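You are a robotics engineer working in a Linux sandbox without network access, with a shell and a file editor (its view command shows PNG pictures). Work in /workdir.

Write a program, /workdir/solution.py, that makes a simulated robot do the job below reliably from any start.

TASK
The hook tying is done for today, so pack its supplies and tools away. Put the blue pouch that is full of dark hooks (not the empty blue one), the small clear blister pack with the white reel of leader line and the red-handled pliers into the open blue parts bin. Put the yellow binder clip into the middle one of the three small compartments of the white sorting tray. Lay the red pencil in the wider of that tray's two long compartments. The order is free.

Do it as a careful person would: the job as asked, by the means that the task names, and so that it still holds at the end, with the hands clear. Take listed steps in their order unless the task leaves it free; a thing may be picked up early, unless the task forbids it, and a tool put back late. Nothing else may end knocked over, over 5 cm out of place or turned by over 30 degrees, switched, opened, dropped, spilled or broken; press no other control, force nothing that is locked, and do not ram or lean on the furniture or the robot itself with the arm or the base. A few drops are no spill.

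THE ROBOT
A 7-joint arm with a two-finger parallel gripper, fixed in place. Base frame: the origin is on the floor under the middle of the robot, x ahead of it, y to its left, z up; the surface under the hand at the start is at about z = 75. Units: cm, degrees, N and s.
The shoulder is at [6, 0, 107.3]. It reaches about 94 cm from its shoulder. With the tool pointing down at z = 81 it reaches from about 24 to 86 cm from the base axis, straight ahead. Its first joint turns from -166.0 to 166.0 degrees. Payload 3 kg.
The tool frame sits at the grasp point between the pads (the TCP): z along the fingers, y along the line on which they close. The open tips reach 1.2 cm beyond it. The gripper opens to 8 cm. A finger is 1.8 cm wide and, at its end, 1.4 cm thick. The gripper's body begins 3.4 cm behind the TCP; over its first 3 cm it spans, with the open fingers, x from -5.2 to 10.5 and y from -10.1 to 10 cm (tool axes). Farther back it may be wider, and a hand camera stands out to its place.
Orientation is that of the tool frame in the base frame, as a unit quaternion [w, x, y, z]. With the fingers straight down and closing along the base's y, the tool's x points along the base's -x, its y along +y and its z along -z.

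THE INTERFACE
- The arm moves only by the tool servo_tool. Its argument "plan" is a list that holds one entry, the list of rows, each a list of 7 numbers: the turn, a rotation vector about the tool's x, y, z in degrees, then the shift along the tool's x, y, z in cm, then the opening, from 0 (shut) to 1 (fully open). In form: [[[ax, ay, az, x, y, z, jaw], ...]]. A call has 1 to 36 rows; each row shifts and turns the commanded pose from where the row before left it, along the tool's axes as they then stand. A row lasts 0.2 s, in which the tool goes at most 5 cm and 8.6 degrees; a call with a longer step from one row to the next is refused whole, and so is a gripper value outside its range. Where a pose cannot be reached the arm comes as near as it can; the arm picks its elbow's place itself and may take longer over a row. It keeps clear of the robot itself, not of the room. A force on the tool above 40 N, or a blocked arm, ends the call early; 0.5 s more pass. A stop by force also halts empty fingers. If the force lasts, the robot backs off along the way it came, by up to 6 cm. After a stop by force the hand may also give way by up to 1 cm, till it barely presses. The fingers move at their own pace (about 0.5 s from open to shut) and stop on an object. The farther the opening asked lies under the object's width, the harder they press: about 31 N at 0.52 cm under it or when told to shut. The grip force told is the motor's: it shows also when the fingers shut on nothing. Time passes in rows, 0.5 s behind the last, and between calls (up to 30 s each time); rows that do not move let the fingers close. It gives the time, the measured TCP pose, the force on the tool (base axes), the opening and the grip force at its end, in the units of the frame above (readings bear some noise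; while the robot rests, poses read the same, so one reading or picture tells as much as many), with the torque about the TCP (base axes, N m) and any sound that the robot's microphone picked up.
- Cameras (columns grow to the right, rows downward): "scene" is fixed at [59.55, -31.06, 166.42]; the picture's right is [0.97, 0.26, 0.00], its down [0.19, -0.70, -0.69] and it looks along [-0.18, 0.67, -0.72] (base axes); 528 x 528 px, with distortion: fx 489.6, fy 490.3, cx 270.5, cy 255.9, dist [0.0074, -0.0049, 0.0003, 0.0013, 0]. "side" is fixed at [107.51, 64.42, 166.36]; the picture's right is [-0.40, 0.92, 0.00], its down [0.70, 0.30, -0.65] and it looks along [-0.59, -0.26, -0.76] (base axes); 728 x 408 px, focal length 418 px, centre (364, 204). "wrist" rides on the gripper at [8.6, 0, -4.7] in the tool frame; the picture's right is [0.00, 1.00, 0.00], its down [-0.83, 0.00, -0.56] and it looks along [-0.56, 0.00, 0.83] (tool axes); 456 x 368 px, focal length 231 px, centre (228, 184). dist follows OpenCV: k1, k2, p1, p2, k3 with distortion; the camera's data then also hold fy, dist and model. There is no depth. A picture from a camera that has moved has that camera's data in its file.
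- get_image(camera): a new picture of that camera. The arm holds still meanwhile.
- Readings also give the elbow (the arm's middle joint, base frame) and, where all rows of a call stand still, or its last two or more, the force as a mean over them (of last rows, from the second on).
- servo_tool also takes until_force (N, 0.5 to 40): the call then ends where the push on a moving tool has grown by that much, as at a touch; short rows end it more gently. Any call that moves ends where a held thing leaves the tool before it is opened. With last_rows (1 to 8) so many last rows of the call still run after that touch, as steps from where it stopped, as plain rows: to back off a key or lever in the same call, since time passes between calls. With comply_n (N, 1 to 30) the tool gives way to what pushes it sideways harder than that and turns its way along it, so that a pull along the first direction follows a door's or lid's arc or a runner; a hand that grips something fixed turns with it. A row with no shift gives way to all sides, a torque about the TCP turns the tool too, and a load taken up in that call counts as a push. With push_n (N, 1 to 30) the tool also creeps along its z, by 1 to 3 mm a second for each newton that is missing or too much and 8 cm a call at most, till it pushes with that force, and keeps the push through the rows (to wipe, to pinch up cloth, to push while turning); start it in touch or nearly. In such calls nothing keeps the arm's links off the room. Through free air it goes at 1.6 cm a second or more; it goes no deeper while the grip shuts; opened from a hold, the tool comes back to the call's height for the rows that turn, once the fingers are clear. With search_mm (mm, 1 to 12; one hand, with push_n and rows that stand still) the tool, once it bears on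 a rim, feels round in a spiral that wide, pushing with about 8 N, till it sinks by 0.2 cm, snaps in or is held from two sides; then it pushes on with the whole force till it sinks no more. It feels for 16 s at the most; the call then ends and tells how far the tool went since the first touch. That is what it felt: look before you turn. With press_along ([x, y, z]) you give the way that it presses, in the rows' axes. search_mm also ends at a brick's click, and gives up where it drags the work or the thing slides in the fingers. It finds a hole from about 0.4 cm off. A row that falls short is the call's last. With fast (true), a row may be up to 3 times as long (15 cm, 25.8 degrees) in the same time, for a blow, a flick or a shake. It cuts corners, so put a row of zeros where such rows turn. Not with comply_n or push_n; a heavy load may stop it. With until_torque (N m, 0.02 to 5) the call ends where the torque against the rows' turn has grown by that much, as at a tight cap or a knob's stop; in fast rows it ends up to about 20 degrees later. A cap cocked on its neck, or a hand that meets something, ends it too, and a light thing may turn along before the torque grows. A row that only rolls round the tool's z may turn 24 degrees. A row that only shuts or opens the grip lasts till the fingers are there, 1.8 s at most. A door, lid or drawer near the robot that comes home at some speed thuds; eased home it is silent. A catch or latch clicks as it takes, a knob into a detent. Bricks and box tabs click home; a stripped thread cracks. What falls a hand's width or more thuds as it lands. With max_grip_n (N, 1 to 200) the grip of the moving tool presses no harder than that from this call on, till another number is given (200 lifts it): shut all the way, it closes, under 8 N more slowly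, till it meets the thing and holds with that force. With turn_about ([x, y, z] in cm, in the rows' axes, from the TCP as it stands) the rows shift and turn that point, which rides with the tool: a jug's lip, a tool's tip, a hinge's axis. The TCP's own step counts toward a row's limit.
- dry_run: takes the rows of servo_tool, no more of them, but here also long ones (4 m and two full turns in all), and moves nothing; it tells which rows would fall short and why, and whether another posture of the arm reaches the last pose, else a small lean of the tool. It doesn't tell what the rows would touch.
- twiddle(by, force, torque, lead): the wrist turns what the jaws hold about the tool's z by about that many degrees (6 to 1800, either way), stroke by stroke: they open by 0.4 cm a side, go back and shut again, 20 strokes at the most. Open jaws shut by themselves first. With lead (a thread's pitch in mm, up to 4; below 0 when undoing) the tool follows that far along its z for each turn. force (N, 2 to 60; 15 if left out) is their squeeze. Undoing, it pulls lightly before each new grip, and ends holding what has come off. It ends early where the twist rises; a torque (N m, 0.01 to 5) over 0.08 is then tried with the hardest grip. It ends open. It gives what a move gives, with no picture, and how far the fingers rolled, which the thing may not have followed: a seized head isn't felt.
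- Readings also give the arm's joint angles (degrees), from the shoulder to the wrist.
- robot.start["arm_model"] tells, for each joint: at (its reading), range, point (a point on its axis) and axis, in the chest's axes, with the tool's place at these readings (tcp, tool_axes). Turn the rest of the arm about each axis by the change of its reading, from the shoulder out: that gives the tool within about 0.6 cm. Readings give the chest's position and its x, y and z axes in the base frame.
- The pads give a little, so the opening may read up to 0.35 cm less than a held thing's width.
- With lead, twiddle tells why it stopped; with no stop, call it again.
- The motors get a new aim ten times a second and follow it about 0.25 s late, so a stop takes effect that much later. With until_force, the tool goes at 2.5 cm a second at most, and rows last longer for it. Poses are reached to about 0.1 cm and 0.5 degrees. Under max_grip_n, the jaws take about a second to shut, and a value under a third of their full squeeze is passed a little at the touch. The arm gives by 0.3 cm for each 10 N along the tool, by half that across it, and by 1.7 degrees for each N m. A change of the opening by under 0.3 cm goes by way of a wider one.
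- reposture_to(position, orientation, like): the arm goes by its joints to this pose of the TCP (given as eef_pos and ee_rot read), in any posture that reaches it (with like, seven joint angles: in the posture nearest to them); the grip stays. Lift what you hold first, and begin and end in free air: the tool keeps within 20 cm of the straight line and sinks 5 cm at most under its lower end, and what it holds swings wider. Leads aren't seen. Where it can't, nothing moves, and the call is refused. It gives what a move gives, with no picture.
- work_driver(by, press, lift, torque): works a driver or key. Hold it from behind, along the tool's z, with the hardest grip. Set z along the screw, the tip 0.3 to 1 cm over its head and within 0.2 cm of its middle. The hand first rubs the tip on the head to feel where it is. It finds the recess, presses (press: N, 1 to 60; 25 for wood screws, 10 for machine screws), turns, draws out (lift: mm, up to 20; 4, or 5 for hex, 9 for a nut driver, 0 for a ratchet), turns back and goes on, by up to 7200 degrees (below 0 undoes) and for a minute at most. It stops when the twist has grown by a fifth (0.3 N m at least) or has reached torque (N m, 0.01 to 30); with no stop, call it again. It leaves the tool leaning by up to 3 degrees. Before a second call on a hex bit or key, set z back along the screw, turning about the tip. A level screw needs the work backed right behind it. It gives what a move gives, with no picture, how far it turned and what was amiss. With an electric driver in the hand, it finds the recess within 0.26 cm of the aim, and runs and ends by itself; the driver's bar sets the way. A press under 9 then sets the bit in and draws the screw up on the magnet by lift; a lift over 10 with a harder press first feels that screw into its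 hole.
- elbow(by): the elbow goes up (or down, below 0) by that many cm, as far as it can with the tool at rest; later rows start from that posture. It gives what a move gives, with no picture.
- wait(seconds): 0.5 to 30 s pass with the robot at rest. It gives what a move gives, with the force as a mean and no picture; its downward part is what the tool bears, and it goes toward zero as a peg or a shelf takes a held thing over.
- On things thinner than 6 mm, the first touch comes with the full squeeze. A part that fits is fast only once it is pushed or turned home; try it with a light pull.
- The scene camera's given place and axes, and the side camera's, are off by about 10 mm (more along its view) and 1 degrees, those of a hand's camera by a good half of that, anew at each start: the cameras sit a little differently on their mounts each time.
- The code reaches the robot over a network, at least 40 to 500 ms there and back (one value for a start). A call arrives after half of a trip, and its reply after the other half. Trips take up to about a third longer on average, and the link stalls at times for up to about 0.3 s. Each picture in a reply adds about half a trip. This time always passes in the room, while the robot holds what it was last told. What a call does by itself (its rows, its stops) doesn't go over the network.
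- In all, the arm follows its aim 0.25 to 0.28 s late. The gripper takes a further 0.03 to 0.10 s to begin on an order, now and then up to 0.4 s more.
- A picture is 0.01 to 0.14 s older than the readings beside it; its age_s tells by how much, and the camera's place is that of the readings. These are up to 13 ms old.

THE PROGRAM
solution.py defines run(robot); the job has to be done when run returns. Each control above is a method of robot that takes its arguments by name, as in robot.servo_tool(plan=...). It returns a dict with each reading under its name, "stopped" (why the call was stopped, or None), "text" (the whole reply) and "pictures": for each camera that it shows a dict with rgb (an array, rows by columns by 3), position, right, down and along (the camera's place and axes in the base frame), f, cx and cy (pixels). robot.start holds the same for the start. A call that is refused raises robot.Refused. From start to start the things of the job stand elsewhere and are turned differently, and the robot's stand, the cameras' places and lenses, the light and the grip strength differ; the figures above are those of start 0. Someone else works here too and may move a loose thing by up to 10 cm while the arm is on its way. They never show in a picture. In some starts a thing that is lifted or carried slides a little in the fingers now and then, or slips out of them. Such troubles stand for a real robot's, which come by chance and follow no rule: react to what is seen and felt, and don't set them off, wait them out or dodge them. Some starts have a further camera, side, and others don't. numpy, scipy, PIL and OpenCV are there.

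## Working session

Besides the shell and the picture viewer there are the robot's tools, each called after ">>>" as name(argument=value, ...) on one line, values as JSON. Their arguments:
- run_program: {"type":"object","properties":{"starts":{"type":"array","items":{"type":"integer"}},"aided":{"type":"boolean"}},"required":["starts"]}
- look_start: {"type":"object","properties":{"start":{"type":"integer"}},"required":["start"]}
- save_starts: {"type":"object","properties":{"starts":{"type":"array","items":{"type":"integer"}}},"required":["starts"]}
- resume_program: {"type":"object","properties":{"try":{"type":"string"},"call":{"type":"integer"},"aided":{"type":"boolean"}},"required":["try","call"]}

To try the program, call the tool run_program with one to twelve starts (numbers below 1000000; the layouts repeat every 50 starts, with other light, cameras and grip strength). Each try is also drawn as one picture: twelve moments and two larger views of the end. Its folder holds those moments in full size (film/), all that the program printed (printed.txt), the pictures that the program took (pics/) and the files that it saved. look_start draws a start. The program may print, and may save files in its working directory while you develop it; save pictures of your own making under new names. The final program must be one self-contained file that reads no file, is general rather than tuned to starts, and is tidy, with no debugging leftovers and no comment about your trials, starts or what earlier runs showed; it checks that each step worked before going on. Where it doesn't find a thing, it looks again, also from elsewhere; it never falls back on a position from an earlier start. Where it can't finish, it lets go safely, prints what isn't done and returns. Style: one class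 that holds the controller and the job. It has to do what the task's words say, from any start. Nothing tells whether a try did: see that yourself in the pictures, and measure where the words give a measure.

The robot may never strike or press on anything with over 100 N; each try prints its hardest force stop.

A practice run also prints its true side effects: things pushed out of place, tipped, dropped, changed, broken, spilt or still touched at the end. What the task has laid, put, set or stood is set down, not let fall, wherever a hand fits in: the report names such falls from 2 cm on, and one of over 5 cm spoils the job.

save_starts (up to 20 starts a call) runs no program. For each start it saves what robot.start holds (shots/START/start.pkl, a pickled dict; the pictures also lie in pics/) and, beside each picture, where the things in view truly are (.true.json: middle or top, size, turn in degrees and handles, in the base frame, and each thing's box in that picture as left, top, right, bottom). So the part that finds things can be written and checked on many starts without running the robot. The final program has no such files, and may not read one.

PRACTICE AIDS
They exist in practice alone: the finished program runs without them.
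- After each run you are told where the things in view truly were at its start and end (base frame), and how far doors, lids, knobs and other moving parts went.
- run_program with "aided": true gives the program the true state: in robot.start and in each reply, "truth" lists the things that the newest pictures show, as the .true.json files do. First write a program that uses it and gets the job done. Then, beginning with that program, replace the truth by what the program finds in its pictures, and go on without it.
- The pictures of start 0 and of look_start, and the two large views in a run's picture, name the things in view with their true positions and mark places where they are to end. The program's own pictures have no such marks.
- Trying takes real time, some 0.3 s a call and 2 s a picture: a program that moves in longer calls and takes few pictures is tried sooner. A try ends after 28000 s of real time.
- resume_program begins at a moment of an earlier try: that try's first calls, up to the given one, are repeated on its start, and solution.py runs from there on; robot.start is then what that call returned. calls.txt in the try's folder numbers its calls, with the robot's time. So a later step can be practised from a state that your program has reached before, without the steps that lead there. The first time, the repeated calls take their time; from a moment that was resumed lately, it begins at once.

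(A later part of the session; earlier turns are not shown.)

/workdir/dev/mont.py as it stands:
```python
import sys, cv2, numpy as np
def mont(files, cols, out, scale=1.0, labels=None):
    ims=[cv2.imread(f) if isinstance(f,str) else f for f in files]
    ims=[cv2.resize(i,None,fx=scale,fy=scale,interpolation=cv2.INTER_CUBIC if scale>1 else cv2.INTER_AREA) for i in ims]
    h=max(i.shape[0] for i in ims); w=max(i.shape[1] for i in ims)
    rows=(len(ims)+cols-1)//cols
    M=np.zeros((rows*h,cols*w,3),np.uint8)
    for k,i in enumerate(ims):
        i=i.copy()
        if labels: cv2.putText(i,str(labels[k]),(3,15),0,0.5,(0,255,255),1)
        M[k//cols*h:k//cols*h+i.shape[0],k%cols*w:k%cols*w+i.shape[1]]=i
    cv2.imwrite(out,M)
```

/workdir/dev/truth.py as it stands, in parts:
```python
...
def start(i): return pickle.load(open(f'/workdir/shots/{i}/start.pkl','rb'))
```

>>> run_program(starts=[0], aided=true)

```text
start 0: the program ran to its end; ended at 116 s after 105 calls; force stops 0; side effects: none; picture: runs/005_start0/film.png
truly, at the start (base frame, cm): hook pouch middle [57.5, 60.3, 76.0]; blue bin top [63.8, 23.5, 75.4], turned -102.0 degrees; leader line pack middle [33.5, 56.2, 76.0], turned 123.0 degrees; binder clip middle [48.9, 44.8, 75.4], turned -18.0 degrees; rig tray top [13.8, 64.0, 75.4], turned 119.0 degrees; pliers middle [41.5, 37.8, 75.8], turned -79.0 degrees; pencil middle [81.4, 34.5, 75.4], turned 126.0 degrees; rig tray top [8.6, 61.2, 75.4], turned 119.0 degrees; sorting tray middle [10.4, 62.2, 76.7], turned 119.0 degrees
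truly, at the end (base frame, cm): hook pouch middle [57.5, 60.3, 76.0]; blue bin top [63.8, 23.5, 75.4], turned -102.0 degrees; leader line pack middle [33.5, 56.2, 76.0], turned 123.0 degrees; binder clip middle [48.9, 44.8, 75.4], turned -18.0 degrees; rig tray top [13.8, 64.2, 75.4], turned 119.0 degrees; pliers middle [41.5, 37.8, 75.8], turned -79.0 degrees; pencil middle [81.4, 34.5, 75.4], turned 126.0 degrees; rig tray top [8.6, 61.3, 75.4], turned 119.0 degrees; sorting tray middle [10.5, 62.4, 76.7], turned 119.0 degrees; magnifying glass middle [36.7, 79.2, 75.9], turned 35.0 degrees; spool of braid middle [26.8, 90.5, 76.1], turned -53.0 degrees; foam board middle [54.6, 61.4, 75.3], turned -54.0 degrees; clip jaw middle [48.0, 45.2, 75.9], turned to -0.0 degrees (shut 0.0, open 24.0); long wooden rule middle [24.6, 104.0, 75.1], turned 45.0 degrees
truly, parts that move: clip jaw turns from 0 (shut) to 24 (open) degrees: -0 at the start, -0 to -0 on the way, -0 at the end
 lies on the row's line, as far along as the tool got []
PROBE tray y 5.8 [ 5.34 59.47 77.44] True
go [ 5.33 59.39 81.  ] -> [ 5.26 59.46 80.94] err deg 0.31 F [-0.2, 0.2, 0.0] tq [0.0, 0.01, -0.02] gap 0.02 24.3 t 98.6 None []
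go [ 3.32 58.27 81.  ] -> [ 3.22 58.26 81.04] err deg 0.31 F [-0.1, -0.1, 0.1] tq [0.02, 0.02, 0.01] gap 0.02 24.4 t 99.6 None []
go [ 3.32 58.27 81.  ] -> [ 3.35 58.28 81.01] err deg 0.37 F [0.4, 0.0, 0.0] tq [0.02, 0.01, -0.02] gap 0.02 24.3 t 100.4 None []
go [ 3.32 58.27 75.5 ] -> [ 3.31 58.33 79.73] err deg 0.31 F [0.5, -1.0, 1.0] tq [-0.03, -0.04, 0.02] gap 0.02 24.0 t 102.2 stopped in row 6: the force on the tool changed by as much as was asked; the commanded pose now lies on the row's line, as far along as the tool got []
PROBE tray y 8.1 [ 3.31 58.33 79.73] True
go [ 3.32 58.27 81.  ] -> [ 3.37 58.22 80.96] err deg 0.42 F [-0.9, -0.2, 0.9] tq [0.0, -0.04, 0.02] gap 0.02 24.4 t 103.0 None []
go [11.88 67.37 81.  ] -> [11.93 67.52 80.86] err deg 0.35 F [0.3, -0.4, -0.1] tq [0.03, -0.03, -0.01] gap 0.02 24.0 t 104.2 None []
go [11.88 67.37 81.  ] -> [11.9  67.24 81.09] err deg 0.54 F [-0.6, 0.1, -0.4] tq [0.01, -0.01, 0.02] gap 0.02 24.1 t 105.0 None []
go [11.88 67.37 75.5 ] -> [11.82 67.27 79.42] err deg 0.27 F [-0.2, -0.1, 0.6] tq [0.01, -0.04, 0.04] gap 0.02 23.5 t 107.1 stopped in row 6: the force on the tool changed by as much as was asked; the commanded pose now lies on the row's line, as far along as the tool got []
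PROBE tray cross [11.82 67.27 79.42] True
go [11.88 67.37 81.  ] -> [11.84 67.13 80.99] err deg 0.42 F [-0.4, 0.0, -1.3] tq [-0.01, -0.02, 0.02] gap 0.02 24.1 t 107.9 None []
go [21.77 68.5  81.  ] -> [21.71 68.7  80.93] err deg 0.45 F [-0.1, 0.4, -0.7] tq [-0.02, -0.05, 0.0] gap 0.02 24.4 t 109.1 None []
go [21.77 68.5  81.  ] -> [21.72 68.45 81.02] err deg 0.14 F [-0.1, 0.4, -0.7] tq [-0.01, 0.01, -0.03] gap 0.02 24.2 t 109.9 None []
go [21.77 68.5  75.5 ] -> [21.89 68.42 76.25] err deg 0.14 F [0.3, -1.1, -0.1] tq [0.0, 0.04, 0.02] gap 0.02 24.4 t 113.5 stopped in row 14: the force on the tool changed by as much as was asked; the commanded pose now lies on the row's line, as far along as the tool got []
PROBE table [21.89 68.42 76.25] True
go [21.77 68.5  81.  ] -> [21.76 68.67 80.86] err deg 0.14 F [0.6, 0.2, -0.5] tq [0.01, -0.01, -0.01] gap 0.02 24.1 t 114.5 None []
go [ 21.76  68.67 100.86] -> [ 21.82  68.59 100.9 ] err deg 0.00 F [0.5, -0.9, -1.3] tq [-0.04, 0.01, 0.01] gap 0.02 23.6 t 116.1 None []
```

```bash
cd /workdir; grep -B1 PROBE runs/005_start0/printed.txt | cut -c1-130 | grep -v '^--'; python3 -c "
import sys,glob,pickle,cv2,numpy as np; sys.path.insert(0,'dev')
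from mont import mont
L=pickle.load(open('runs/005_start0/log.pkl','rb'))
ims=[l['pic']['rgb'][...,::-1].copy() for l in L if l['cam']=='wrist']
mont(ims,3,'dev/b.png',scale=1.4)
"
```

```text
go [65.29 30.49 86.  ] -> [ 67.51  22.63 103.22] err deg 145.79 F [0.1, -0.2, 0.0] tq [0.01, -0.02, -0.02] gap 0.02 24.5 t 20.8 No
PROBE side rim [ 67.51  22.63 103.22] False
go [62.82 23.71 77.  ] -> [ 67.4   22.62 103.06] err deg 145.79 F [-0.8, -0.8, -0.1] tq [0.0, 0.01, -0.03] gap 0.02 23.9 t 25.1 No
PROBE centre [ 67.4   22.62 103.06] False
go [61.53 22.45 77.  ] -> [ 67.4   22.62 103.06] err deg 145.79 F [0.0, -0.9, 0.1] tq [0.01, 0.04, -0.01] gap 0.02 24.6 t 29.4 Non
PROBE straddle 1.5 [ 67.4   22.62 103.06] False
go [61.32 21.47 77.  ] -> [ 67.4   22.62 103.06] err deg 145.79 F [-0.1, -0.5, -0.2] tq [0.0, -0.02, -0.01] gap 0.02 24.2 t 33.8 N
PROBE straddle 2.5 [ 67.4   22.62 103.06] False
go [61.16 20.69 77.  ] -> [ 67.4   22.62 103.06] err deg 145.79 F [0.3, -0.2, 1.1] tq [0.0, 0.03, -0.03] gap 0.02 24.6 t 37.9 None
PROBE straddle 3.3 [ 67.4   22.62 103.06] False
go [61.32 21.47 77.  ] -> [ 67.4   22.62 103.06] err deg 146.12 F [-0.1, -0.3, 0.3] tq [-0.02, 0.04, 0.01] gap 0.02 24.4 t 42.1 No
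PROBE straddle 2.5 tilt 15 [ 67.4   22.62 103.06] False
go [61.16 20.69 77.  ] -> [ 67.4   22.62 103.06] err deg 146.12 F [0.6, -0.1, -0.6] tq [-0.02, 0.0, -0.01] gap 0.02 24.3 t 46.2 No
PROBE straddle 3.3 tilt 15 [ 67.4   22.62 103.06] False
go [61.16 20.69 77.  ] -> [ 67.36  22.72 102.95] err deg 146.66 F [1.0, 2.0, 1.0] tq [0.0, 0.0, 0.02] gap 0.02 24.2 t 50.4 None []
PROBE straddle 3.3 tilt 25 [ 67.36  22.72 102.95] False
go [60.95 19.71 77.  ] -> [ 67.36  22.72 102.96] err deg 146.66 F [0.3, 0.7, -0.2] tq [0.01, 0.02, 0.0] gap 0.02 24.0 t 54.5 None 
PROBE straddle 4.3 tilt 25 [ 67.36  22.72 102.96] False
go [61.32 21.47 77.  ] -> [ 67.36  22.72 102.96] err deg 146.08 F [0.3, -0.1, 0.3] tq [0.03, -0.04, 0.03] gap 0.02 24.4 t 58.6 Non
PROBE straddle 2.5 tilt -15 [ 67.36  22.72 102.96] False
go [13.72 64.04 75.5 ] -> [13.78 64.02 76.63] err deg 0.31 F [0.1, -1.0, 1.5] tq [-0.01, 0.0, 0.02] gap 0.02 24.1 t 77.9 stopped i
PROBE tray y -3.8 [13.78 64.02 76.63] True
go [10.31 62.15 75.5 ] -> [10.28 61.95 79.42] err deg 0.07 F [-0.2, -1.2, 0.8] tq [0.03, 0.01, 0.01] gap 0.02 24.5 t 82.2 stopped 
PROBE tray y 0.1 [10.28 61.95 79.42] True
go [ 8.61 61.21 75.5 ] -> [ 8.67 61.18 76.63] err deg 0.07 F [0.6, 0.3, 0.8] tq [-0.02, -0.01, 0.01] gap 0.02 24.0 t 88.0 stopped 
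PROBE tray y 2.05 [ 8.67 61.18 76.63] True
go [ 6.99 60.31 75.5 ] -> [ 6.98 60.34 79.41] err deg 0.14 F [0.1, 0.2, 0.3] tq [0.04, 0.0, -0.03] gap 0.02 24.8 t 92.5 stopped in
PROBE tray y 3.9 [ 6.98 60.34 79.41] True
go [ 5.33 59.39 75.5 ] -> [ 5.34 59.47 77.44] err deg 0.46 F [0.6, -0.6, 0.4] tq [-0.03, 0.01, -0.02] gap 0.02 24.3 t 97.8 stopped
PROBE tray y 5.8 [ 5.34 59.47 77.44] True
go [ 3.32 58.27 75.5 ] -> [ 3.31 58.33 79.73] err deg 0.31 F [0.5, -1.0, 1.0] tq [-0.03, -0.04, 0.02] gap 0.02 24.0 t 102.2 stoppe
PROBE tray y 8.1 [ 3.31 58.33 79.73] True
go [11.88 67.37 75.5 ] -> [11.82 67.27 79.42] err deg 0.27 F [-0.2, -0.1, 0.6] tq [0.01, -0.04, 0.04] gap 0.02 23.5 t 107.1 stoppe
PROBE tray cross [11.82 67.27 79.42] True
go [21.77 68.5  75.5 ] -> [21.89 68.42 76.25] err deg 0.14 F [0.3, -1.1, -0.1] tq [0.0, 0.04, 0.02] gap 0.02 24.4 t 113.5 stopped 
PROBE table [21.89 68.42 76.25] True
```

View /workdir/dev/b.png

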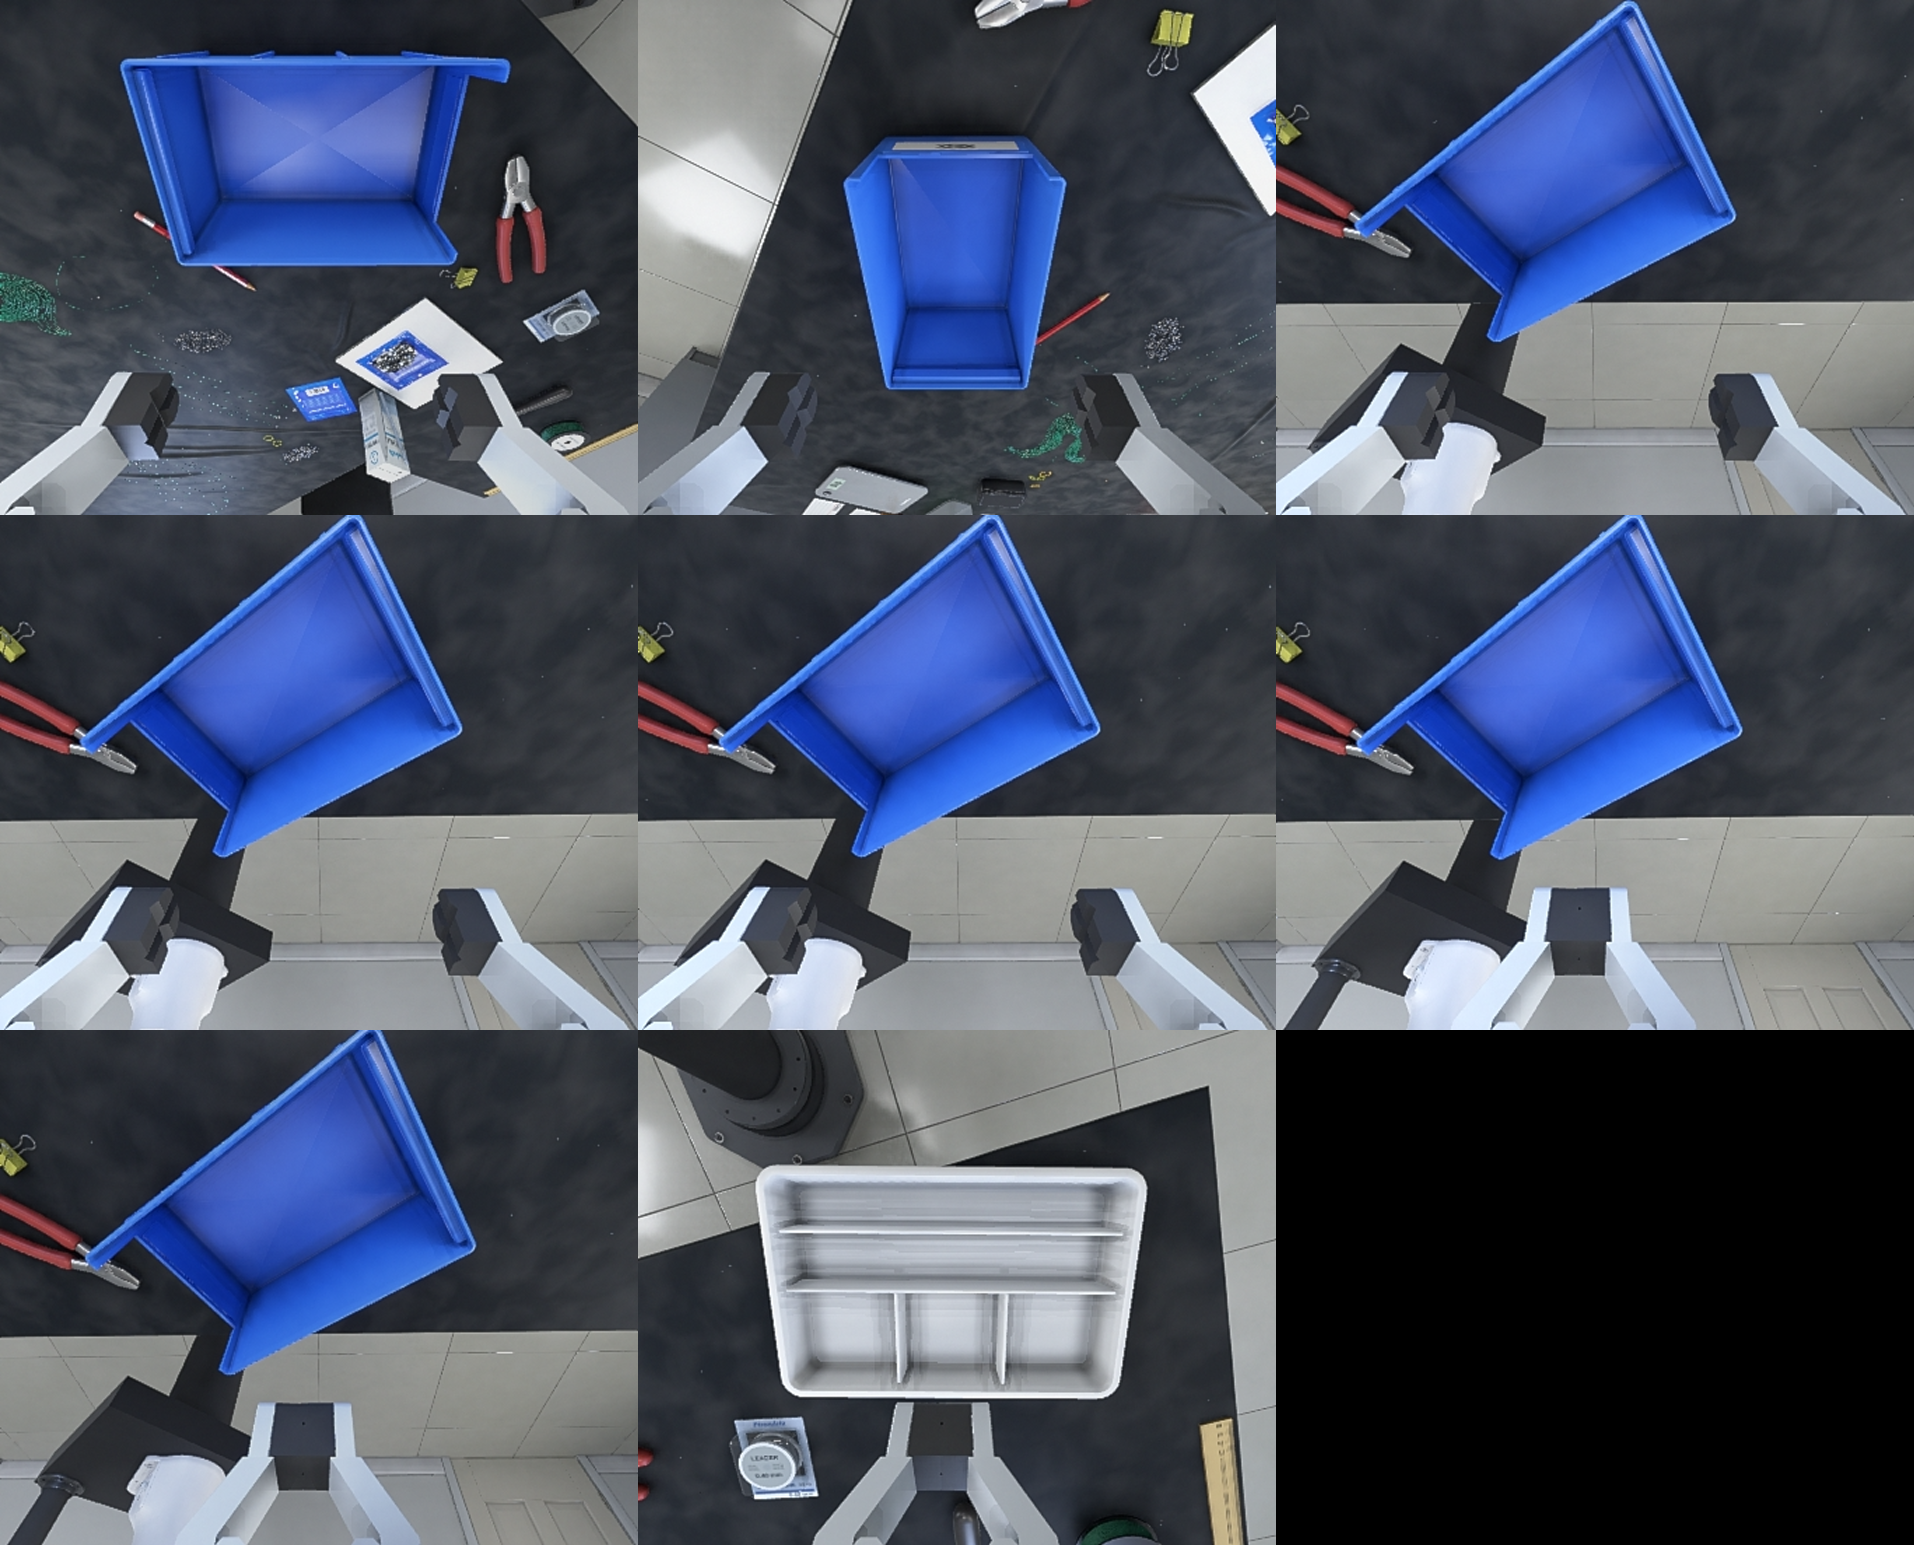

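```bash
cd /workdir; cat > dev/base.py <<'E'
import numpy as np, cv2, pickle
from scipy.spatial.transform import Rotation as Rot
def Rz(a): return Rot.from_euler('z',a,degrees=True).as_matrix()
def Ry(a): return Rot.from_euler('y',a,degrees=True).as_matrix()
def Rx(a): return Rot.from_euler('x',a,degrees=True).as_matrix()
DOWN=np.diag([-1.,1,-1])
def tool(psi): return Rz(psi)@DOWN
def az(p): return np.degrees(np.arctan2(p[1],p[0]-6))
def split(p,R):
    z=R[:,2]; ax=np.cross([0,0,-1.],z); n=np.linalg.norm(ax)
    lean=ax/n*np.arctan2(n,-z[2]) if n>1e-9 else np.zeros(3)
    M=Rot.from_rotvec(-lean).as_matrix()@R@DOWN
    psi=np.degrees(np.arctan2(M[1,0],M[0,0])); c=az(p)+45
    return lean,(psi-c+180)%360-180+c
class Arm:
    def __init__(s,robot):
        s.r=robot; s.jaw=1.0; s.log=[]; s.take(robot.start); s.T={}; s.upd(robot.start); s.cp=s.p.copy(); s.cR=s.R.copy()
        s.jaw=min(1,robot.start['finger_gap']/7.9) if robot.start['finger_force']<5 else 0
    def upd(s,o):
        for t in o.get('truth',[]) or []:
            n=t['name']
            if n=='rig tray': n='slot' if t['size'][0]>20 else 'cell'
            s.T[n]=t
    def take(s,o):
        s.o=o
        if 'eef_pos' in o:
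            s.p=np.array(o['eef_pos'],float); w,x,y,z=o['ee_rot']; s.R=Rot.from_quat([x,y,z,w]).as_matrix()
        return o
    def go(s,p,R=None,jaw=None,step=4.5,turn=8.0,tag='',**kw):
        R=s.cR if R is None else R; p=np.array(p,float)
        if jaw is not None: s.jaw=jaw
        p0,R0=s.cp,s.cR
        l0,y0=split(p0,R0); l1,y1=split(p,R)
        n=max(1,int(np.ceil(max(np.linalg.norm(p-p0)/step,np.hypot(y1-y0,np.degrees(np.linalg.norm(l1-l0)))/turn))))
        rows=[]; pk,Rk=p0,R0
        for k in range(1,n+1):
            t=k/n; pn=p0+(p-p0)*t; Rn=Rot.from_rotvec(l0+(l1-l0)*t).as_matrix()@tool(y0+(y1-y0)*t)
            rows.append([float(v) for v in [*np.degrees(Rot.from_matrix(Rk.T@Rn).as_rotvec()),*(Rk.T@(pn-pk)),s.jaw]]); pk,Rk=pn,Rn
        for i in range(0,len(rows),36):
            o=s.take(s.r.servo_tool(plan=[rows[i:i+36]],**kw))
            if o['stopped']: break
        err=np.degrees(Rot.from_matrix(s.R.T@R).magnitude())
        s.cp,s.cR=p,R
        if o['stopped'] and np.linalg.norm(p-p0)>0.01:
            d=p-p0; t=(s.p-p0)@d/(d@d); s.cp=p0+d*t; s.cR=Rot.from_rotvec(l0+(l1-l0)*t).as_matrix()@tool(y0+(y1-y0)*t)
        if np.linalg.norm(s.cp-s.p)>1.0 or np.degrees(Rot.from_matrix(s.R.T@s.cR).magnitude())>2.5: s.cp,s.cR=s.p.copy(),s.R.copy(); print('RESET',o['text'])
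        print('go',tag,np.round(p,2),'->',s.p,'d',np.round(s.p-s.cp,2),'deg %.2f'%err,'F',o['ft_force'],'tq',o['torque'],'gap',o['finger_gap'],o['finger_force'],'t',o['time_s'],(o['stopped'] or '')[:70],{k:v for k,v in o.items() if 'sound' in k or 'heard' in k})
        return o
    def grip(s,jaw,n=3,**kw):
        s.jaw=jaw
        o=s.take(s.r.servo_tool(plan=[[[0,0,0,0,0,0,float(jaw)]]*n],**kw))
        print('grip',jaw,s.p,'F',o['ft_force'],'tq',o['torque'],'gap',o['finger_gap'],o['finger_force'],o['stopped'],[l for l in o['text'].split('\n') if l.split(':')[0] not in KNOWN])
        return o
    def pic(s,cam,tag=''):
        o=s.r.get_image(camera=cam); s.upd(o)
        s.log.append(dict(tag=tag,cam=cam,pic=o['pictures'][cam],p=s.p.copy(),R=s.R.copy(),truth=o.get('truth'),gap=s.o.get('finger_gap')))
        pickle.dump(s.log,open('log.pkl','wb'))
        return o
    def look(s,pt,psi,dist,tilt=33.9):
        R=tool(psi)@Ry(tilt)
        along=R@np.array([-0.5592,0,0.829])
        return np.array(pt,float)-along*dist-R@np.array([8.6,0,-4.7]),R
KNOWN=['time_s','eef_pos','ee_rot','ft_force','torque','finger_gap','finger_force','joint angles','elbow',"joints allow a turn about the tool's z of",'chest position','chest axes']
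E
cat > dev/e3.py <<'E'
def run(robot):
    a=Arm(robot); T=a.T
    def probe(p,R,z,tag):
        a.go(p,R)
        o=a.go([p[0],p[1],z],R,step=0.4,until_force=2.5)
        print('PROBE',tag,a.p,o['stopped'] is not None)
        a.go(p,R)
    b=np.array(T['blue bin']['top']); yaw=T['blue bin']['yaw']; B=Rz(yaw)
    W=lambda x,y,z: np.array([*(b+B@[x,y,0])[:2],z])
    a.go(W(0,0,105),tool(yaw+180)); a.pic('wrist','bin')
    for psi,t in [(yaw+90,0),(yaw+270,0),(yaw+180,20),(yaw+180,-10)]:
        p,R=a.look(W(0,0,80),psi,34,t); a.go(p,R); a.pic('wrist','bin')
    a.go(W(0,0,100),tool(yaw+180)); a.grip(0)
    R=tool(yaw+180)
    probe(W(-7.15,0,91),R,86,'side rim')
    probe(W(0,-1,91),R,77,'centre')
    a.pic('scene')
    for x in [1.5,2.5,3.3]:
        probe(W(x,-2,91),R,77,'straddle %g'%x)
    for x,t in [(2.5,15),(3.3,15),(3.3,25),(4.3,25)]:
        probe(W(x,-2,91),R@Ry(t),77,'straddle %g tilt %g'%(x,t))
    for x,t in [(2.5,-15)]:
        probe(W(x,-2,91),R@Ry(t),77,'straddle %g tilt %g'%(x,t))
    probe(W(3,-11.4,91),R,77,'front lip')
    a.go(W(0,0,100),R)
E
cat dev/base.py dev/e3.py > solution.py
```

```text
(no output)
```

>>> run_program(starts=[0], aided=true)

```text
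start 0: the program ran to its end; ended at 116 s after 47 calls; force stops 0; side effects: none; picture: runs/006_start0/film.png
truly, at the start (base frame, cm): hook pouch middle [57.5, 60.3, 76.0]; blue bin top [63.8, 23.5, 75.4], turned -102.0 degrees; leader line pack middle [33.5, 56.2, 76.0], turned 123.0 degrees; binder clip middle [48.9, 44.8, 75.4], turned -18.0 degrees; rig tray top [13.8, 64.0, 75.4], turned 119.0 degrees; pliers middle [41.5, 37.8, 75.8], turned -79.0 degrees; pencil middle [81.4, 34.5, 75.4], turned 126.0 degrees; rig tray top [8.6, 61.2, 75.4], turned 119.0 degrees; sorting tray middle [10.4, 62.2, 76.7], turned 119.0 degrees
truly, at the end (base frame, cm): hook pouch middle [57.5, 60.3, 76.0]; blue bin top [63.8, 23.5, 75.4], turned -102.0 degrees; leader line pack middle [33.5, 56.2, 76.0], turned 123.0 degrees; binder clip middle [48.9, 44.8, 75.4], turned -18.0 degrees; rig tray top [13.8, 64.0, 75.4], turned 119.0 degrees; pliers middle [41.5, 37.8, 75.8], turned -79.0 degrees; pencil middle [81.4, 34.5, 75.4], turned 126.0 degrees; rig tray top [8.6, 61.2, 75.4], turned 119.0 degrees; parts bin middle [63.8, 23.5, 81.2], turned -102.0 degrees; clip jaw middle [48.0, 45.2, 75.9], turned to -0.0 degrees (shut 0.0, open 24.0); single fishing line middle [97.4, 37.5, 75.0]
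truly, parts that move: clip jaw turns from 0 (shut) to 24 (open) degrees: -0 at the start, -0 to -0 on the way, -0 at the end
 [61.16 20.69 91.  ] -> [61.12 20.41 91.11] d [-0.04 -0.28  0.11] deg 0.31 F [0.1, 0.3, 0.3] tq [0.01, 0.0, -0.01] gap 0.0 24.1 t 79.8  {}
go  [61.16 20.69 91.  ] -> [61.13 20.48 91.06] d [-0.03 -0.21  0.06] deg 0.39 F [0.4, -0.1, 0.3] tq [0.03, -0.03, 0.03] gap 0.0 24.4 t 80.9  {}
go  [61.16 20.69 77.  ] -> [61.2  20.51 79.14] d [ 0.04 -0.18  0.  ] deg 0.36 F [0.4, 0.3, 0.7] tq [-0.02, 0.04, 0.01] gap 0.0 24.3 t 87.8 stopped in row 32: the force on the tool changed by as much as was ask {}
PROBE straddle 3.3 tilt 25 [61.2  20.51 79.14] True
go  [61.16 20.69 91.  ] -> [60.9  20.45 90.78] d [-0.26 -0.24 -0.22] deg 0.15 F [0.0, -0.7, -1.2] tq [-0.04, 0.0, -0.02] gap 0.0 24.0 t 89.0  {}
go  [60.95 19.71 91.  ] -> [60.71 19.47 90.84] d [-0.24 -0.24 -0.16] deg 0.09 F [-0.8, -0.9, 0.2] tq [-0.03, 0.0, -0.01] gap 0.0 24.1 t 89.9  {}
go  [60.95 19.71 77.  ] -> [60.88 19.57 79.25] d [-0.07 -0.14  0.  ] deg 0.17 F [-0.6, -0.1, 1.2] tq [0.06, 0.11, -0.03] gap 0.0 24.1 t 96.8 stopped in row 32: the force on the tool changed by as much as was ask {}
PROBE straddle 4.3 tilt 25 [60.88 19.57 79.25] True
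go  [60.95 19.71 91.  ] -> [61.04 19.5  91.03] d [ 0.09 -0.21  0.03] deg 0.15 F [0.5, -1.0, -0.3] tq [-0.01, 0.03, 0.02] gap 0.0 24.4 t 98.0  {}
go  [61.32 21.47 91.  ] -> [61.33 21.38 91.05] d [ 0.01 -0.09  0.05] deg 0.50 F [0.5, -0.5, -0.7] tq [-0.03, -0.03, 0.0] gap 0.0 24.2 t 99.7  {}
go  [61.32 21.47 77.  ] -> [61.31 21.5  79.69] d [-0.01  0.03  0.  ] deg 0.50 F [0.3, 0.3, 0.3] tq [-0.02, 0.0, 0.05] gap 0.0 24.4 t 106.3 stopped in row 30: the force on the tool changed by as much as was ask {}
PROBE straddle 2.5 tilt -15 [61.31 21.5  79.69] True
go  [61.32 21.47 91.  ] -> [61.34 21.58 91.  ] d [0.02 0.11 0.  ] deg 0.42 F [-0.4, 0.3, 0.3] tq [-0.02, 0.02, -0.01] gap 0.0 24.1 t 107.5  {}
go  [52.03 22.94 91.  ] -> [51.93 22.87 91.08] d [-0.1  -0.07  0.08] deg 0.26 F [0.3, -0.2, -0.5] tq [0.0, 0.02, 0.01] gap 0.0 23.8 t 108.8  {}
go  [52.03 22.94 77.  ] -> [52.   22.86 83.11] d [-0.03 -0.08  0.  ] deg 0.24 F [-0.3, -0.5, 0.8] tq [0.03, -0.01, -0.03] gap 0.0 24.4 t 113.8 stopped in row 22: the force on the tool changed by as much as was ask {}
PROBE front lip [52.   22.86 83.11] True
go  [52.03 22.94 91.  ] -> [52.08 22.84 90.99] d [ 0.05 -0.1  -0.01] deg 0.26 F [-0.9, 0.4, 0.2] tq [-0.01, -0.04, -0.03] gap 0.0 24.3 t 114.8  {}
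go  [ 63.8  23.5 100. ] -> [63.87 23.41 99.98] d [ 0.07 -0.09 -0.02] deg 0.37 F [-0.3, 0.3, 0.2] tq [-0.03, -0.03, -0.01] gap 0.0 24.1 t 116.2  {}
```

```bash
cd /workdir; cut -c1-170 $(ls -d runs/* | tail -1)/printed.txt
```

```text
go  [ 63.8  23.5 105. ] -> [ 64.1   23.63 105.02] d [0.3  0.13 0.02] deg 0.32 F [-0.9, 0.2, 0.6] tq [-0.01, -0.01, -0.01] gap 7.98 0.0 t 3.7  {}
go  [ 53.61  25.66 103.49] -> [ 53.65  25.65 103.48] d [ 0.04 -0.01 -0.01] deg 0.17 F [-0.1, 0.1, -0.6] tq [0.02, 0.03, 0.01] gap 7.98 0.2 t 7.4  {}
go  [ 73.99  21.34 103.49] -> [ 73.92  21.32 103.42] d [-0.07 -0.02 -0.07] deg 0.39 F [0.8, 0.1, -0.5] tq [-0.02, -0.02, 0.02] gap 7.98 0.1 t 12.8  {}
go  [ 63.44  21.79 105.63] -> [ 63.37  21.7  105.43] d [-0.07 -0.09 -0.2 ] deg 0.25 F [0.1, 0.3, -0.6] tq [0.01, -0.01, -0.05] gap 7.98 0.1 t 16.0  {}
go  [ 60.82   9.48 101.32] -> [ 60.78   9.49 101.23] d [-0.04  0.01 -0.09] deg 0.20 F [-0.9, 0.5, 0.6] tq [-0.02, -0.01, -0.02] gap 7.98 0.0 t 17.9  {}
go  [ 63.8  23.5 100. ] -> [63.89 23.54 99.83] d [ 0.09  0.04 -0.17] deg 0.18 F [0.4, -0.5, -0.2] tq [0.04, 0.0, 0.01] gap 7.98 0.0 t 19.6  {}
grip 0 [63.83 23.58 99.81] F [-0.2, 0.0, -0.8] tq [0.05, -0.01, 0.0] gap 0.0 24.2 None ['mean force: [0.11, -0.15, 0.01]']
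go  [65.29 30.49 91.  ] -> [65.41 30.36 90.82] d [ 0.12 -0.13 -0.18] deg 0.13 F [0.1, -0.1, -0.2] tq [-0.03, 0.03, 0.0] gap 0.0 23.8 t 22.4  {}
go  [65.29 30.49 86.  ] -> [65.31 30.43 88.72] d [ 0.02 -0.06  0.  ] deg 0.07 F [0.2, 0.2, 0.6] tq [0.03, -0.02, -0.01] gap 0.0 24.2 t 24.6 stopped in row 8: the force on
PROBE side rim [65.31 30.43 88.72] True
go  [65.29 30.49 91.  ] -> [65.25 30.37 90.92] d [-0.04 -0.12 -0.08] deg 0.28 F [-0.1, 0.3, -1.4] tq [-0.04, -0.04, 0.0] gap 0.0 24.1 t 25.4  {}
go  [62.82 23.71 91.  ] -> [62.89 23.66 91.02] d [ 0.07 -0.05  0.02] deg 0.18 F [-0.6, 1.2, -0.9] tq [-0.02, 0.0, -0.01] gap 0.0 24.5 t 26.6  {}
go  [62.82 23.71 77.  ] -> [62.83 23.65 80.41] d [ 0.01 -0.06  0.  ] deg 0.18 F [-0.3, -0.2, 1.2] tq [-0.09, 0.02, -0.05] gap 0.0 24.2 t 33.0 stopped in row 29: the force
PROBE centre [62.83 23.65 80.41] True
go  [62.82 23.71 91.  ] -> [62.94 23.56 91.09] d [ 0.12 -0.15  0.09] deg 0.18 F [-0.9, 0.0, -0.2] tq [0.04, 0.03, 0.0] gap 0.0 24.3 t 34.2  {}
go  [61.53 22.45 91.  ] -> [61.51 22.32 91.02] d [-0.02 -0.13  0.02] deg 0.28 F [0.4, -0.5, -0.2] tq [-0.02, 0.02, -0.01] gap 0.0 24.2 t 35.4  {}
go  [61.53 22.45 77.  ] -> [61.53 22.45 79.85] d [-0.  0.  0.] deg 0.18 F [-0.7, 0.5, 0.8] tq [-0.11, 0.04, -0.04] gap 0.0 24.2 t 42.0 stopped in row 30: the force on the
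PROBE straddle 1.5 [61.53 22.45 79.85] True
go  [61.53 22.45 91.  ] -> [61.43 22.46 91.07] d [-0.1   0.01  0.07] deg 0.07 F [0.1, -0.6, 0.1] tq [0.0, 0.03, 0.03] gap 0.0 24.0 t 43.2  {}
go  [61.32 21.47 91.  ] -> [61.3  21.62 91.1 ] d [-0.02  0.15  0.1 ] deg 0.28 F [-0.2, 1.1, 0.1] tq [0.03, -0.03, 0.03] gap 0.0 24.0 t 44.0  {}
go  [61.32 21.47 77.  ] -> [61.3  21.44 79.43] d [-0.02 -0.03  0.  ] deg 0.18 F [-1.2, -0.1, 0.1] tq [-0.04, -0.03, -0.03] gap 0.0 23.9 t 50.8 stopped in row 31: the forc
PROBE straddle 2.5 [61.3  21.44 79.43] True
go  [61.32 21.47 91.  ] -> [61.27 21.37 90.78] d [-0.05 -0.1  -0.22] deg 0.18 F [-0.1, 0.4, -0.5] tq [-0.01, 0.01, -0.02] gap 0.0 24.8 t 52.0  {}
go  [61.16 20.69 91.  ] -> [61.12 20.71 90.87] d [-0.04  0.02 -0.13] deg 0.28 F [0.4, 0.1, -0.4] tq [-0.01, 0.03, 0.0] gap 0.0 24.3 t 52.9  {}
go  [61.16 20.69 77.  ] -> [61.09 20.56 79.09] d [-0.07 -0.13  0.  ] deg 0.23 F [-0.9, -0.7, 0.8] tq [-0.01, -0.03, -0.05] gap 0.0 23.8 t 59.8 stopped in row 32: the forc
PROBE straddle 3.3 [61.09 20.56 79.09] True
go  [61.16 20.69 91.  ] -> [61.1  20.71 90.83] d [-0.06  0.02 -0.17] deg 0.23 F [-0.3, 0.2, 0.5] tq [0.01, 0.01, 0.01] gap 0.0 23.9 t 61.0  {}
go  [61.32 21.47 91.  ] -> [61.31 21.44 90.93] d [-0.01 -0.03 -0.07] deg 0.29 F [-0.2, 0.7, -0.4] tq [0.0, -0.02, -0.03] gap 0.0 24.6 t 62.1  {}
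go  [61.32 21.47 77.  ] -> [61.38 21.24 78.7 ] d [ 0.06 -0.23  0.  ] deg 0.27 F [0.4, 1.0, 3.3] tq [0.08, 0.11, -0.02] gap 0.0 24.5 t 69.3 stopped in row 33: the force on
PROBE straddle 2.5 tilt 15 [61.38 21.24 78.7 ] True
go  [61.32 21.47 91.  ] -> [61.21 21.26 90.95] d [-0.11 -0.21 -0.05] deg 0.17 F [0.1, 1.0, -0.3] tq [-0.01, 0.0, 0.02] gap 0.0 24.2 t 70.6  {}
go  [61.16 20.69 91.  ] -> [61.13 20.44 90.91] d [-0.03 -0.25 -0.09] deg 0.17 F [0.0, 0.0, -0.4] tq [0.01, -0.02, 0.05] gap 0.0 23.9 t 71.5  {}
go  [61.16 20.69 77.  ] -> [61.14 20.51 78.8 ] d [-0.02 -0.18  0.  ] deg 0.24 F [0.7, 0.3, 0.0] tq [0.0, 0.02, -0.01] gap 0.0 24.4 t 78.6 stopped in row 32: the force on 
PROBE straddle 3.3 tilt 15 [61.14 20.51 78.8 ] True
go  [61.16 20.69 91.  ] -> [61.12 20.41 91.11] d [-0.04 -0.28  0.11] deg 0.31 F [0.1, 0.3, 0.3] tq [0.01, 0.0, -0.01] gap 0.0 24.1 t 79.8  {}
go  [61.16 20.69 91.  ] -> [61.13 20.48 91.06] d [-0.03 -0.21  0.06] deg 0.39 F [0.4, -0.1, 0.3] tq [0.03, -0.03, 0.03] gap 0.0 24.4 t 80.9  {}
go  [61.16 20.69 77.  ] -> [61.2  20.51 79.14] d [ 0.04 -0.18  0.  ] deg 0.36 F [0.4, 0.3, 0.7] tq [-0.02, 0.04, 0.01] gap 0.0 24.3 t 87.8 stopped in row 32: the force on
PROBE straddle 3.3 tilt 25 [61.2  20.51 79.14] True
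go  [61.16 20.69 91.  ] -> [60.9  20.45 90.78] d [-0.26 -0.24 -0.22] deg 0.15 F [0.0, -0.7, -1.2] tq [-0.04, 0.0, -0.02] gap 0.0 24.0 t 89.0  {}
go  [60.95 19.71 91.  ] -> [60.71 19.47 90.84] d [-0.24 -0.24 -0.16] deg 0.09 F [-0.8, -0.9, 0.2] tq [-0.03, 0.0, -0.01] gap 0.0 24.1 t 89.9  {}
go  [60.95 19.71 77.  ] -> [60.88 19.57 79.25] d [-0.07 -0.14  0.  ] deg 0.17 F [-0.6, -0.1, 1.2] tq [0.06, 0.11, -0.03] gap 0.0 24.1 t 96.8 stopped in row 32: the force 
PROBE straddle 4.3 tilt 25 [60.88 19.57 79.25] True
go  [60.95 19.71 91.  ] -> [61.04 19.5  91.03] d [ 0.09 -0.21  0.03] deg 0.15 F [0.5, -1.0, -0.3] tq [-0.01, 0.03, 0.02] gap 0.0 24.4 t 98.0  {}
go  [61.32 21.47 91.  ] -> [61.33 21.38 91.05] d [ 0.01 -0.09  0.05] deg 0.50 F [0.5, -0.5, -0.7] tq [-0.03, -0.03, 0.0] gap 0.0 24.2 t 99.7  {}
go  [61.32 21.47 77.  ] -> [61.31 21.5  79.69] d [-0.01  0.03  0.  ] deg 0.50 F [0.3, 0.3, 0.3] tq [-0.02, 0.0, 0.05] gap 0.0 24.4 t 106.3 stopped in row 30: the force on
PROBE straddle 2.5 tilt -15 [61.31 21.5  79.69] True
go  [61.32 21.47 91.  ] -> [61.34 21.58 91.  ] d [0.02 0.11 0.  ] deg 0.42 F [-0.4, 0.3, 0.3] tq [-0.02, 0.02, -0.01] gap 0.0 24.1 t 107.5  {}
go  [52.03 22.94 91.  ] -> [51.93 22.87 91.08] d [-0.1  -0.07  0.08] deg 0.26 F [0.3, -0.2, -0.5] tq [0.0, 0.02, 0.01] gap 0.0 23.8 t 108.8  {}
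go  [52.03 22.94 77.  ] -> [52.   22.86 83.11] d [-0.03 -0.08  0.  ] deg 0.24 F [-0.3, -0.5, 0.8] tq [0.03, -0.01, -0.03] gap 0.0 24.4 t 113.8 stopped in row 22: the forc
PROBE front lip [52.   22.86 83.11] True
go  [52.03 22.94 91.  ] -> [52.08 22.84 90.99] d [ 0.05 -0.1  -0.01] deg 0.26 F [-0.9, 0.4, 0.2] tq [-0.01, -0.04, -0.03] gap 0.0 24.3 t 114.8  {}
go  [ 63.8  23.5 100. ] -> [63.87 23.41 99.98] d [ 0.07 -0.09 -0.02] deg 0.37 F [-0.3, 0.3, 0.2] tq [-0.03, -0.03, -0.01] gap 0.0 24.1 t 116.2  {}
```

```bash
cd /workdir; cat > dev/e4.py <<'E'
def run(robot):
    a=Arm(robot); T=dict(a.T)
    def frame(n):
        t=T[n]; c=np.array(t.get('centre',t.get('top'))); B=Rz(t['yaw'])
        return (lambda x,y,z: np.array([*(c+B@[x,y,0])[:2],z])), t['yaw']
    def pick(p,R,jaw,tag):
        a.go([p[0],p[1],95],R,jaw=jaw); a.go([p[0],p[1],80],R); a.pic('wrist',tag)
        a.go(p,R,step=0.5,until_force=3); a.grip(0,5); a.pic('wrist',tag)
        a.go([p[0],p[1],95],R,step=3); a.grip(0,5); a.pic('wrist',tag); a.pic('side',tag)
    Wb,yb=frame('blue bin'); Wt,yt=frame('sorting tray')
    W,y=frame('pliers')
    pick(W(-1.5,0,76.4),tool(y+180),1,'pliers')
    a.go(Wb(0,-1.5,95),tool(yb+90)); a.go(Wb(0,-1.5,84.8),step=1,until_force=3); a.grip(1); a.go(a.cp+[0,0,12]); a.pic('wrist')
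    W,y=frame('leader line pack')
    pick(W(0,0,76.6),tool(y+90),1,'pack')
    a.go(Wb(0,-2,95),tool(yb+180)); a.go(Wb(0,-2,80.8),step=1,until_force=3); a.grip(1); a.go(a.cp+[0,0,16]); a.pic('wrist')
    W,y=frame('binder clip')
    pick(W(-0.8,0,76.4),tool(y),0.6,'clip')
    a.go(Wt(0,-3.8,95),tool(yt)); a.go(Wt(0,-3.8,80)); a.go(Wt(0,-3.8,76.7),step=0.5,until_force=3); a.grip(0.42); a.go(a.cp+[0,0,16]); a.pic('wrist')
    W,y=frame('pencil')
    p=W(0,0,76.4); r=np.radians(az(p)); lean=Rot.from_rotvec(np.radians(15)*np.array([np.sin(r),-np.cos(r),0])).as_matrix()
    p=W(4,0,76.45)
    pick(p,lean@tool(y),0.3,'pencil')
    a.go(Wt(-4,2.05,95),tool(yt)); a.go(Wt(-4,2.05,79.6)); a.pic('wrist'); a.grip(0.3); a.go(a.cp+[0,0,16]); a.pic('wrist')
E
cat dev/base.py dev/e4.py > solution.py
cat > dev/show.py <<'E'
import sys,glob,pickle,cv2,numpy as np; sys.path.insert(0,'/workdir/dev')
from mont import mont
d=sys.argv[1] if len(sys.argv)>1 and sys.argv[1]!='-' else sorted(glob.glob('/workdir/runs/*'))[-1]
L=pickle.load(open(d+'/log.pkl','rb'))
cams=sys.argv[2].split(',') if len(sys.argv)>2 else ['wrist']
idx=[k for k,l in enumerate(L) if l['cam'] in cams]
cols=int(sys.argv[3]) if len(sys.argv)>3 else 4
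sc=float(sys.argv[4]) if len(sys.argv)>4 else 1.0
mont([L[k]['pic']['rgb'][...,::-1].copy() for k in idx],cols,'/workdir/dev/a.png',scale=sc,labels=['%d %s'%(k,L[k]['tag']) for k in idx])
E
```

```text
(no output)
```

>>> run_program(starts=[0], aided=true)

```text
start 0: the program ran to its end; ended at 101 s after 62 calls; force stops 0; side effects: none; picture: runs/007_start0/film.png
truly, at the start (base frame, cm): hook pouch middle [57.5, 60.3, 76.0]; blue bin top [63.8, 23.5, 75.4], turned -102.0 degrees; leader line pack middle [33.5, 56.2, 76.0], turned 123.0 degrees; binder clip middle [48.9, 44.8, 75.4], turned -18.0 degrees; rig tray top [13.8, 64.0, 75.4], turned 119.0 degrees; pliers middle [41.5, 37.8, 75.8], turned -79.0 degrees; pencil middle [81.4, 34.5, 75.4], turned 126.0 degrees; rig tray top [8.6, 61.2, 75.4], turned 119.0 degrees; sorting tray middle [10.4, 62.2, 76.7], turned 119.0 degrees
truly, at the end (base frame, cm): hook pouch middle [57.5, 60.3, 76.0]; blue bin top [63.8, 23.6, 75.4], turned -102.0 degrees; leader line pack middle [61.9, 24.1, 77.9], turned -12.0 degrees; binder clip middle [13.1, 64.8, 75.8], turned 118.0 degrees; rig tray top [13.7, 64.0, 75.4], turned 119.0 degrees; pliers middle [61.4, 24.4, 76.2], turned 170.0 degrees; pencil middle [77.4, 31.0, 75.4], turned 127.0 degrees; rig tray top [8.5, 61.1, 75.4], turned 119.0 degrees; sorting tray middle [10.3, 62.2, 76.7], turned 119.0 degrees; clip jaw middle [13.6, 63.9, 76.3], turned to -0.0 degrees (shut 0.0, open 24.0); magnifying glass middle [36.7, 79.2, 75.9], turned 35.0 degrees; spool of braid middle [26.8, 90.5, 76.1], turned -53.0 degrees
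truly, parts that move: clip jaw turns from 0 (shut) to 24 (open) degrees: -0 at the start, -0 to -0 on the way, -0 at the end
']
go  [48.14 45.05 95.  ] -> [48.17 44.98 95.18] d [ 0.03 -0.07  0.18] deg 0.38 F [-0.6, 0.3, 0.1] tq [-0.01, -0.01, 0.01] gap 2.44 31.2 t 65.4  {}
grip 0 [48.19 44.98 95.17] F [0.1, -0.6, 1.1] tq [-0.01, 0.01, 0.03] gap 2.44 30.9 None ['mean force: [-0.14, -0.13, -0.04]']
go  [13.72 64.04 95.  ] -> [13.73 64.01 95.14] d [ 0.01 -0.03  0.14] deg 0.24 F [0.1, 0.1, 0.2] tq [0.03, 0.03, 0.0] gap 2.44 30.9 t 71.7  {}
go  [13.72 64.04 80.  ] -> [13.67 63.97 80.07] d [-0.05 -0.07  0.07] deg 0.27 F [0.1, 0.3, 0.2] tq [0.01, 0.02, -0.04] gap 2.44 31.4 t 73.1  {}
go  [13.72 64.04 76.7 ] -> [13.67 64.05 76.79] d [-0.05  0.01  0.  ] deg 0.18 F [-0.2, -0.1, -0.1] tq [0.02, 0.01, 0.02] gap 2.44 31.4 t 75.5 stopped in row 7: the force on the tool changed by as much as was aske {}
grip 0.42 [13.68 64.03 76.77] F [0.1, 0.3, 0.0] tq [-0.03, 0.0, -0.03] gap 3.32 0.1 None ['mean force: [0.09, 0.32, 0.42]']
go  [13.72 64.04 92.79] -> [13.46 63.86 92.69] d [-0.26 -0.18 -0.1 ] deg 0.21 F [-0.4, -1.4, 0.0] tq [-0.03, -0.02, -0.02] gap 3.32 0.1 t 78.4  {}
go  [79.05 37.74 95.  ] -> [79.09 37.79 94.89] d [ 0.04  0.05 -0.11] deg 0.29 F [0.2, -0.2, -0.1] tq [-0.01, 0.0, -0.02] gap 2.43 0.1 t 82.5  {}
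go  [79.05 37.74 80.  ] -> [78.89 37.71 80.06] d [-0.16 -0.03  0.06] deg 0.18 F [0.1, -0.4, 0.2] tq [-0.03, 0.0, 0.0] gap 2.43 0.1 t 84.1  {}
go  [79.05 37.74 76.45] -> [79.08 37.9  76.91] d [0.03 0.16 0.  ] deg 0.19 F [-0.9, -0.4, 1.1] tq [-0.02, 0.03, -0.03] gap 2.43 0.3 t 86.7 stopped in row 8: the force on the tool changed by as much as was aske {}
grip 0 [79.08 37.9  76.92] F [-0.1, 0.2, -0.3] tq [0.0, 0.01, 0.03] gap 0.02 21.8 None ['mean force: [-0.02, 0.1, 0.09]']
go  [79.05 37.74 95.  ] -> [79.11 37.88 94.89] d [ 0.06  0.14 -0.11] deg 0.29 F [-0.6, 0.0, -0.3] tq [0.0, -0.05, 0.0] gap 0.02 21.2 t 90.8  {}
grip 0 [79.19 37.93 94.92] F [-0.6, -0.3, -0.1] tq [0.0, 0.06, 0.04] gap 0.02 21.0 None ['mean force: [0.01, 0.0, -0.09]']
go  [10.55 57.71 95.  ] -> [10.4  57.49 94.96] d [-0.15 -0.22 -0.04] deg 0.40 F [0.2, -0.8, 0.3] tq [0.0, 0.04, -0.03] gap 0.02 20.9 t 96.7  {}
go  [10.55 57.71 79.6 ] -> [10.56 57.68 79.78] d [ 0.01 -0.03  0.18] deg 0.37 F [-0.3, -0.4, 0.7] tq [0.03, -0.04, -0.02] gap 0.02 21.1 t 98.1  {}
grip 0.3 [10.58 57.67 79.7 ] F [-0.1, -0.3, -0.2] tq [-0.01, 0.02, 0.03] gap 2.41 0.0 None ['mean force: [-0.17, -0.13, 0.14]']
go  [10.55 57.71 95.6 ] -> [10.52 57.53 95.76] d [-0.03 -0.18  0.16] deg 0.35 F [0.7, -1.0, -0.5] tq [0.03, 0.02, 0.0] gap 2.41 0.1 t 101.1  {}
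```

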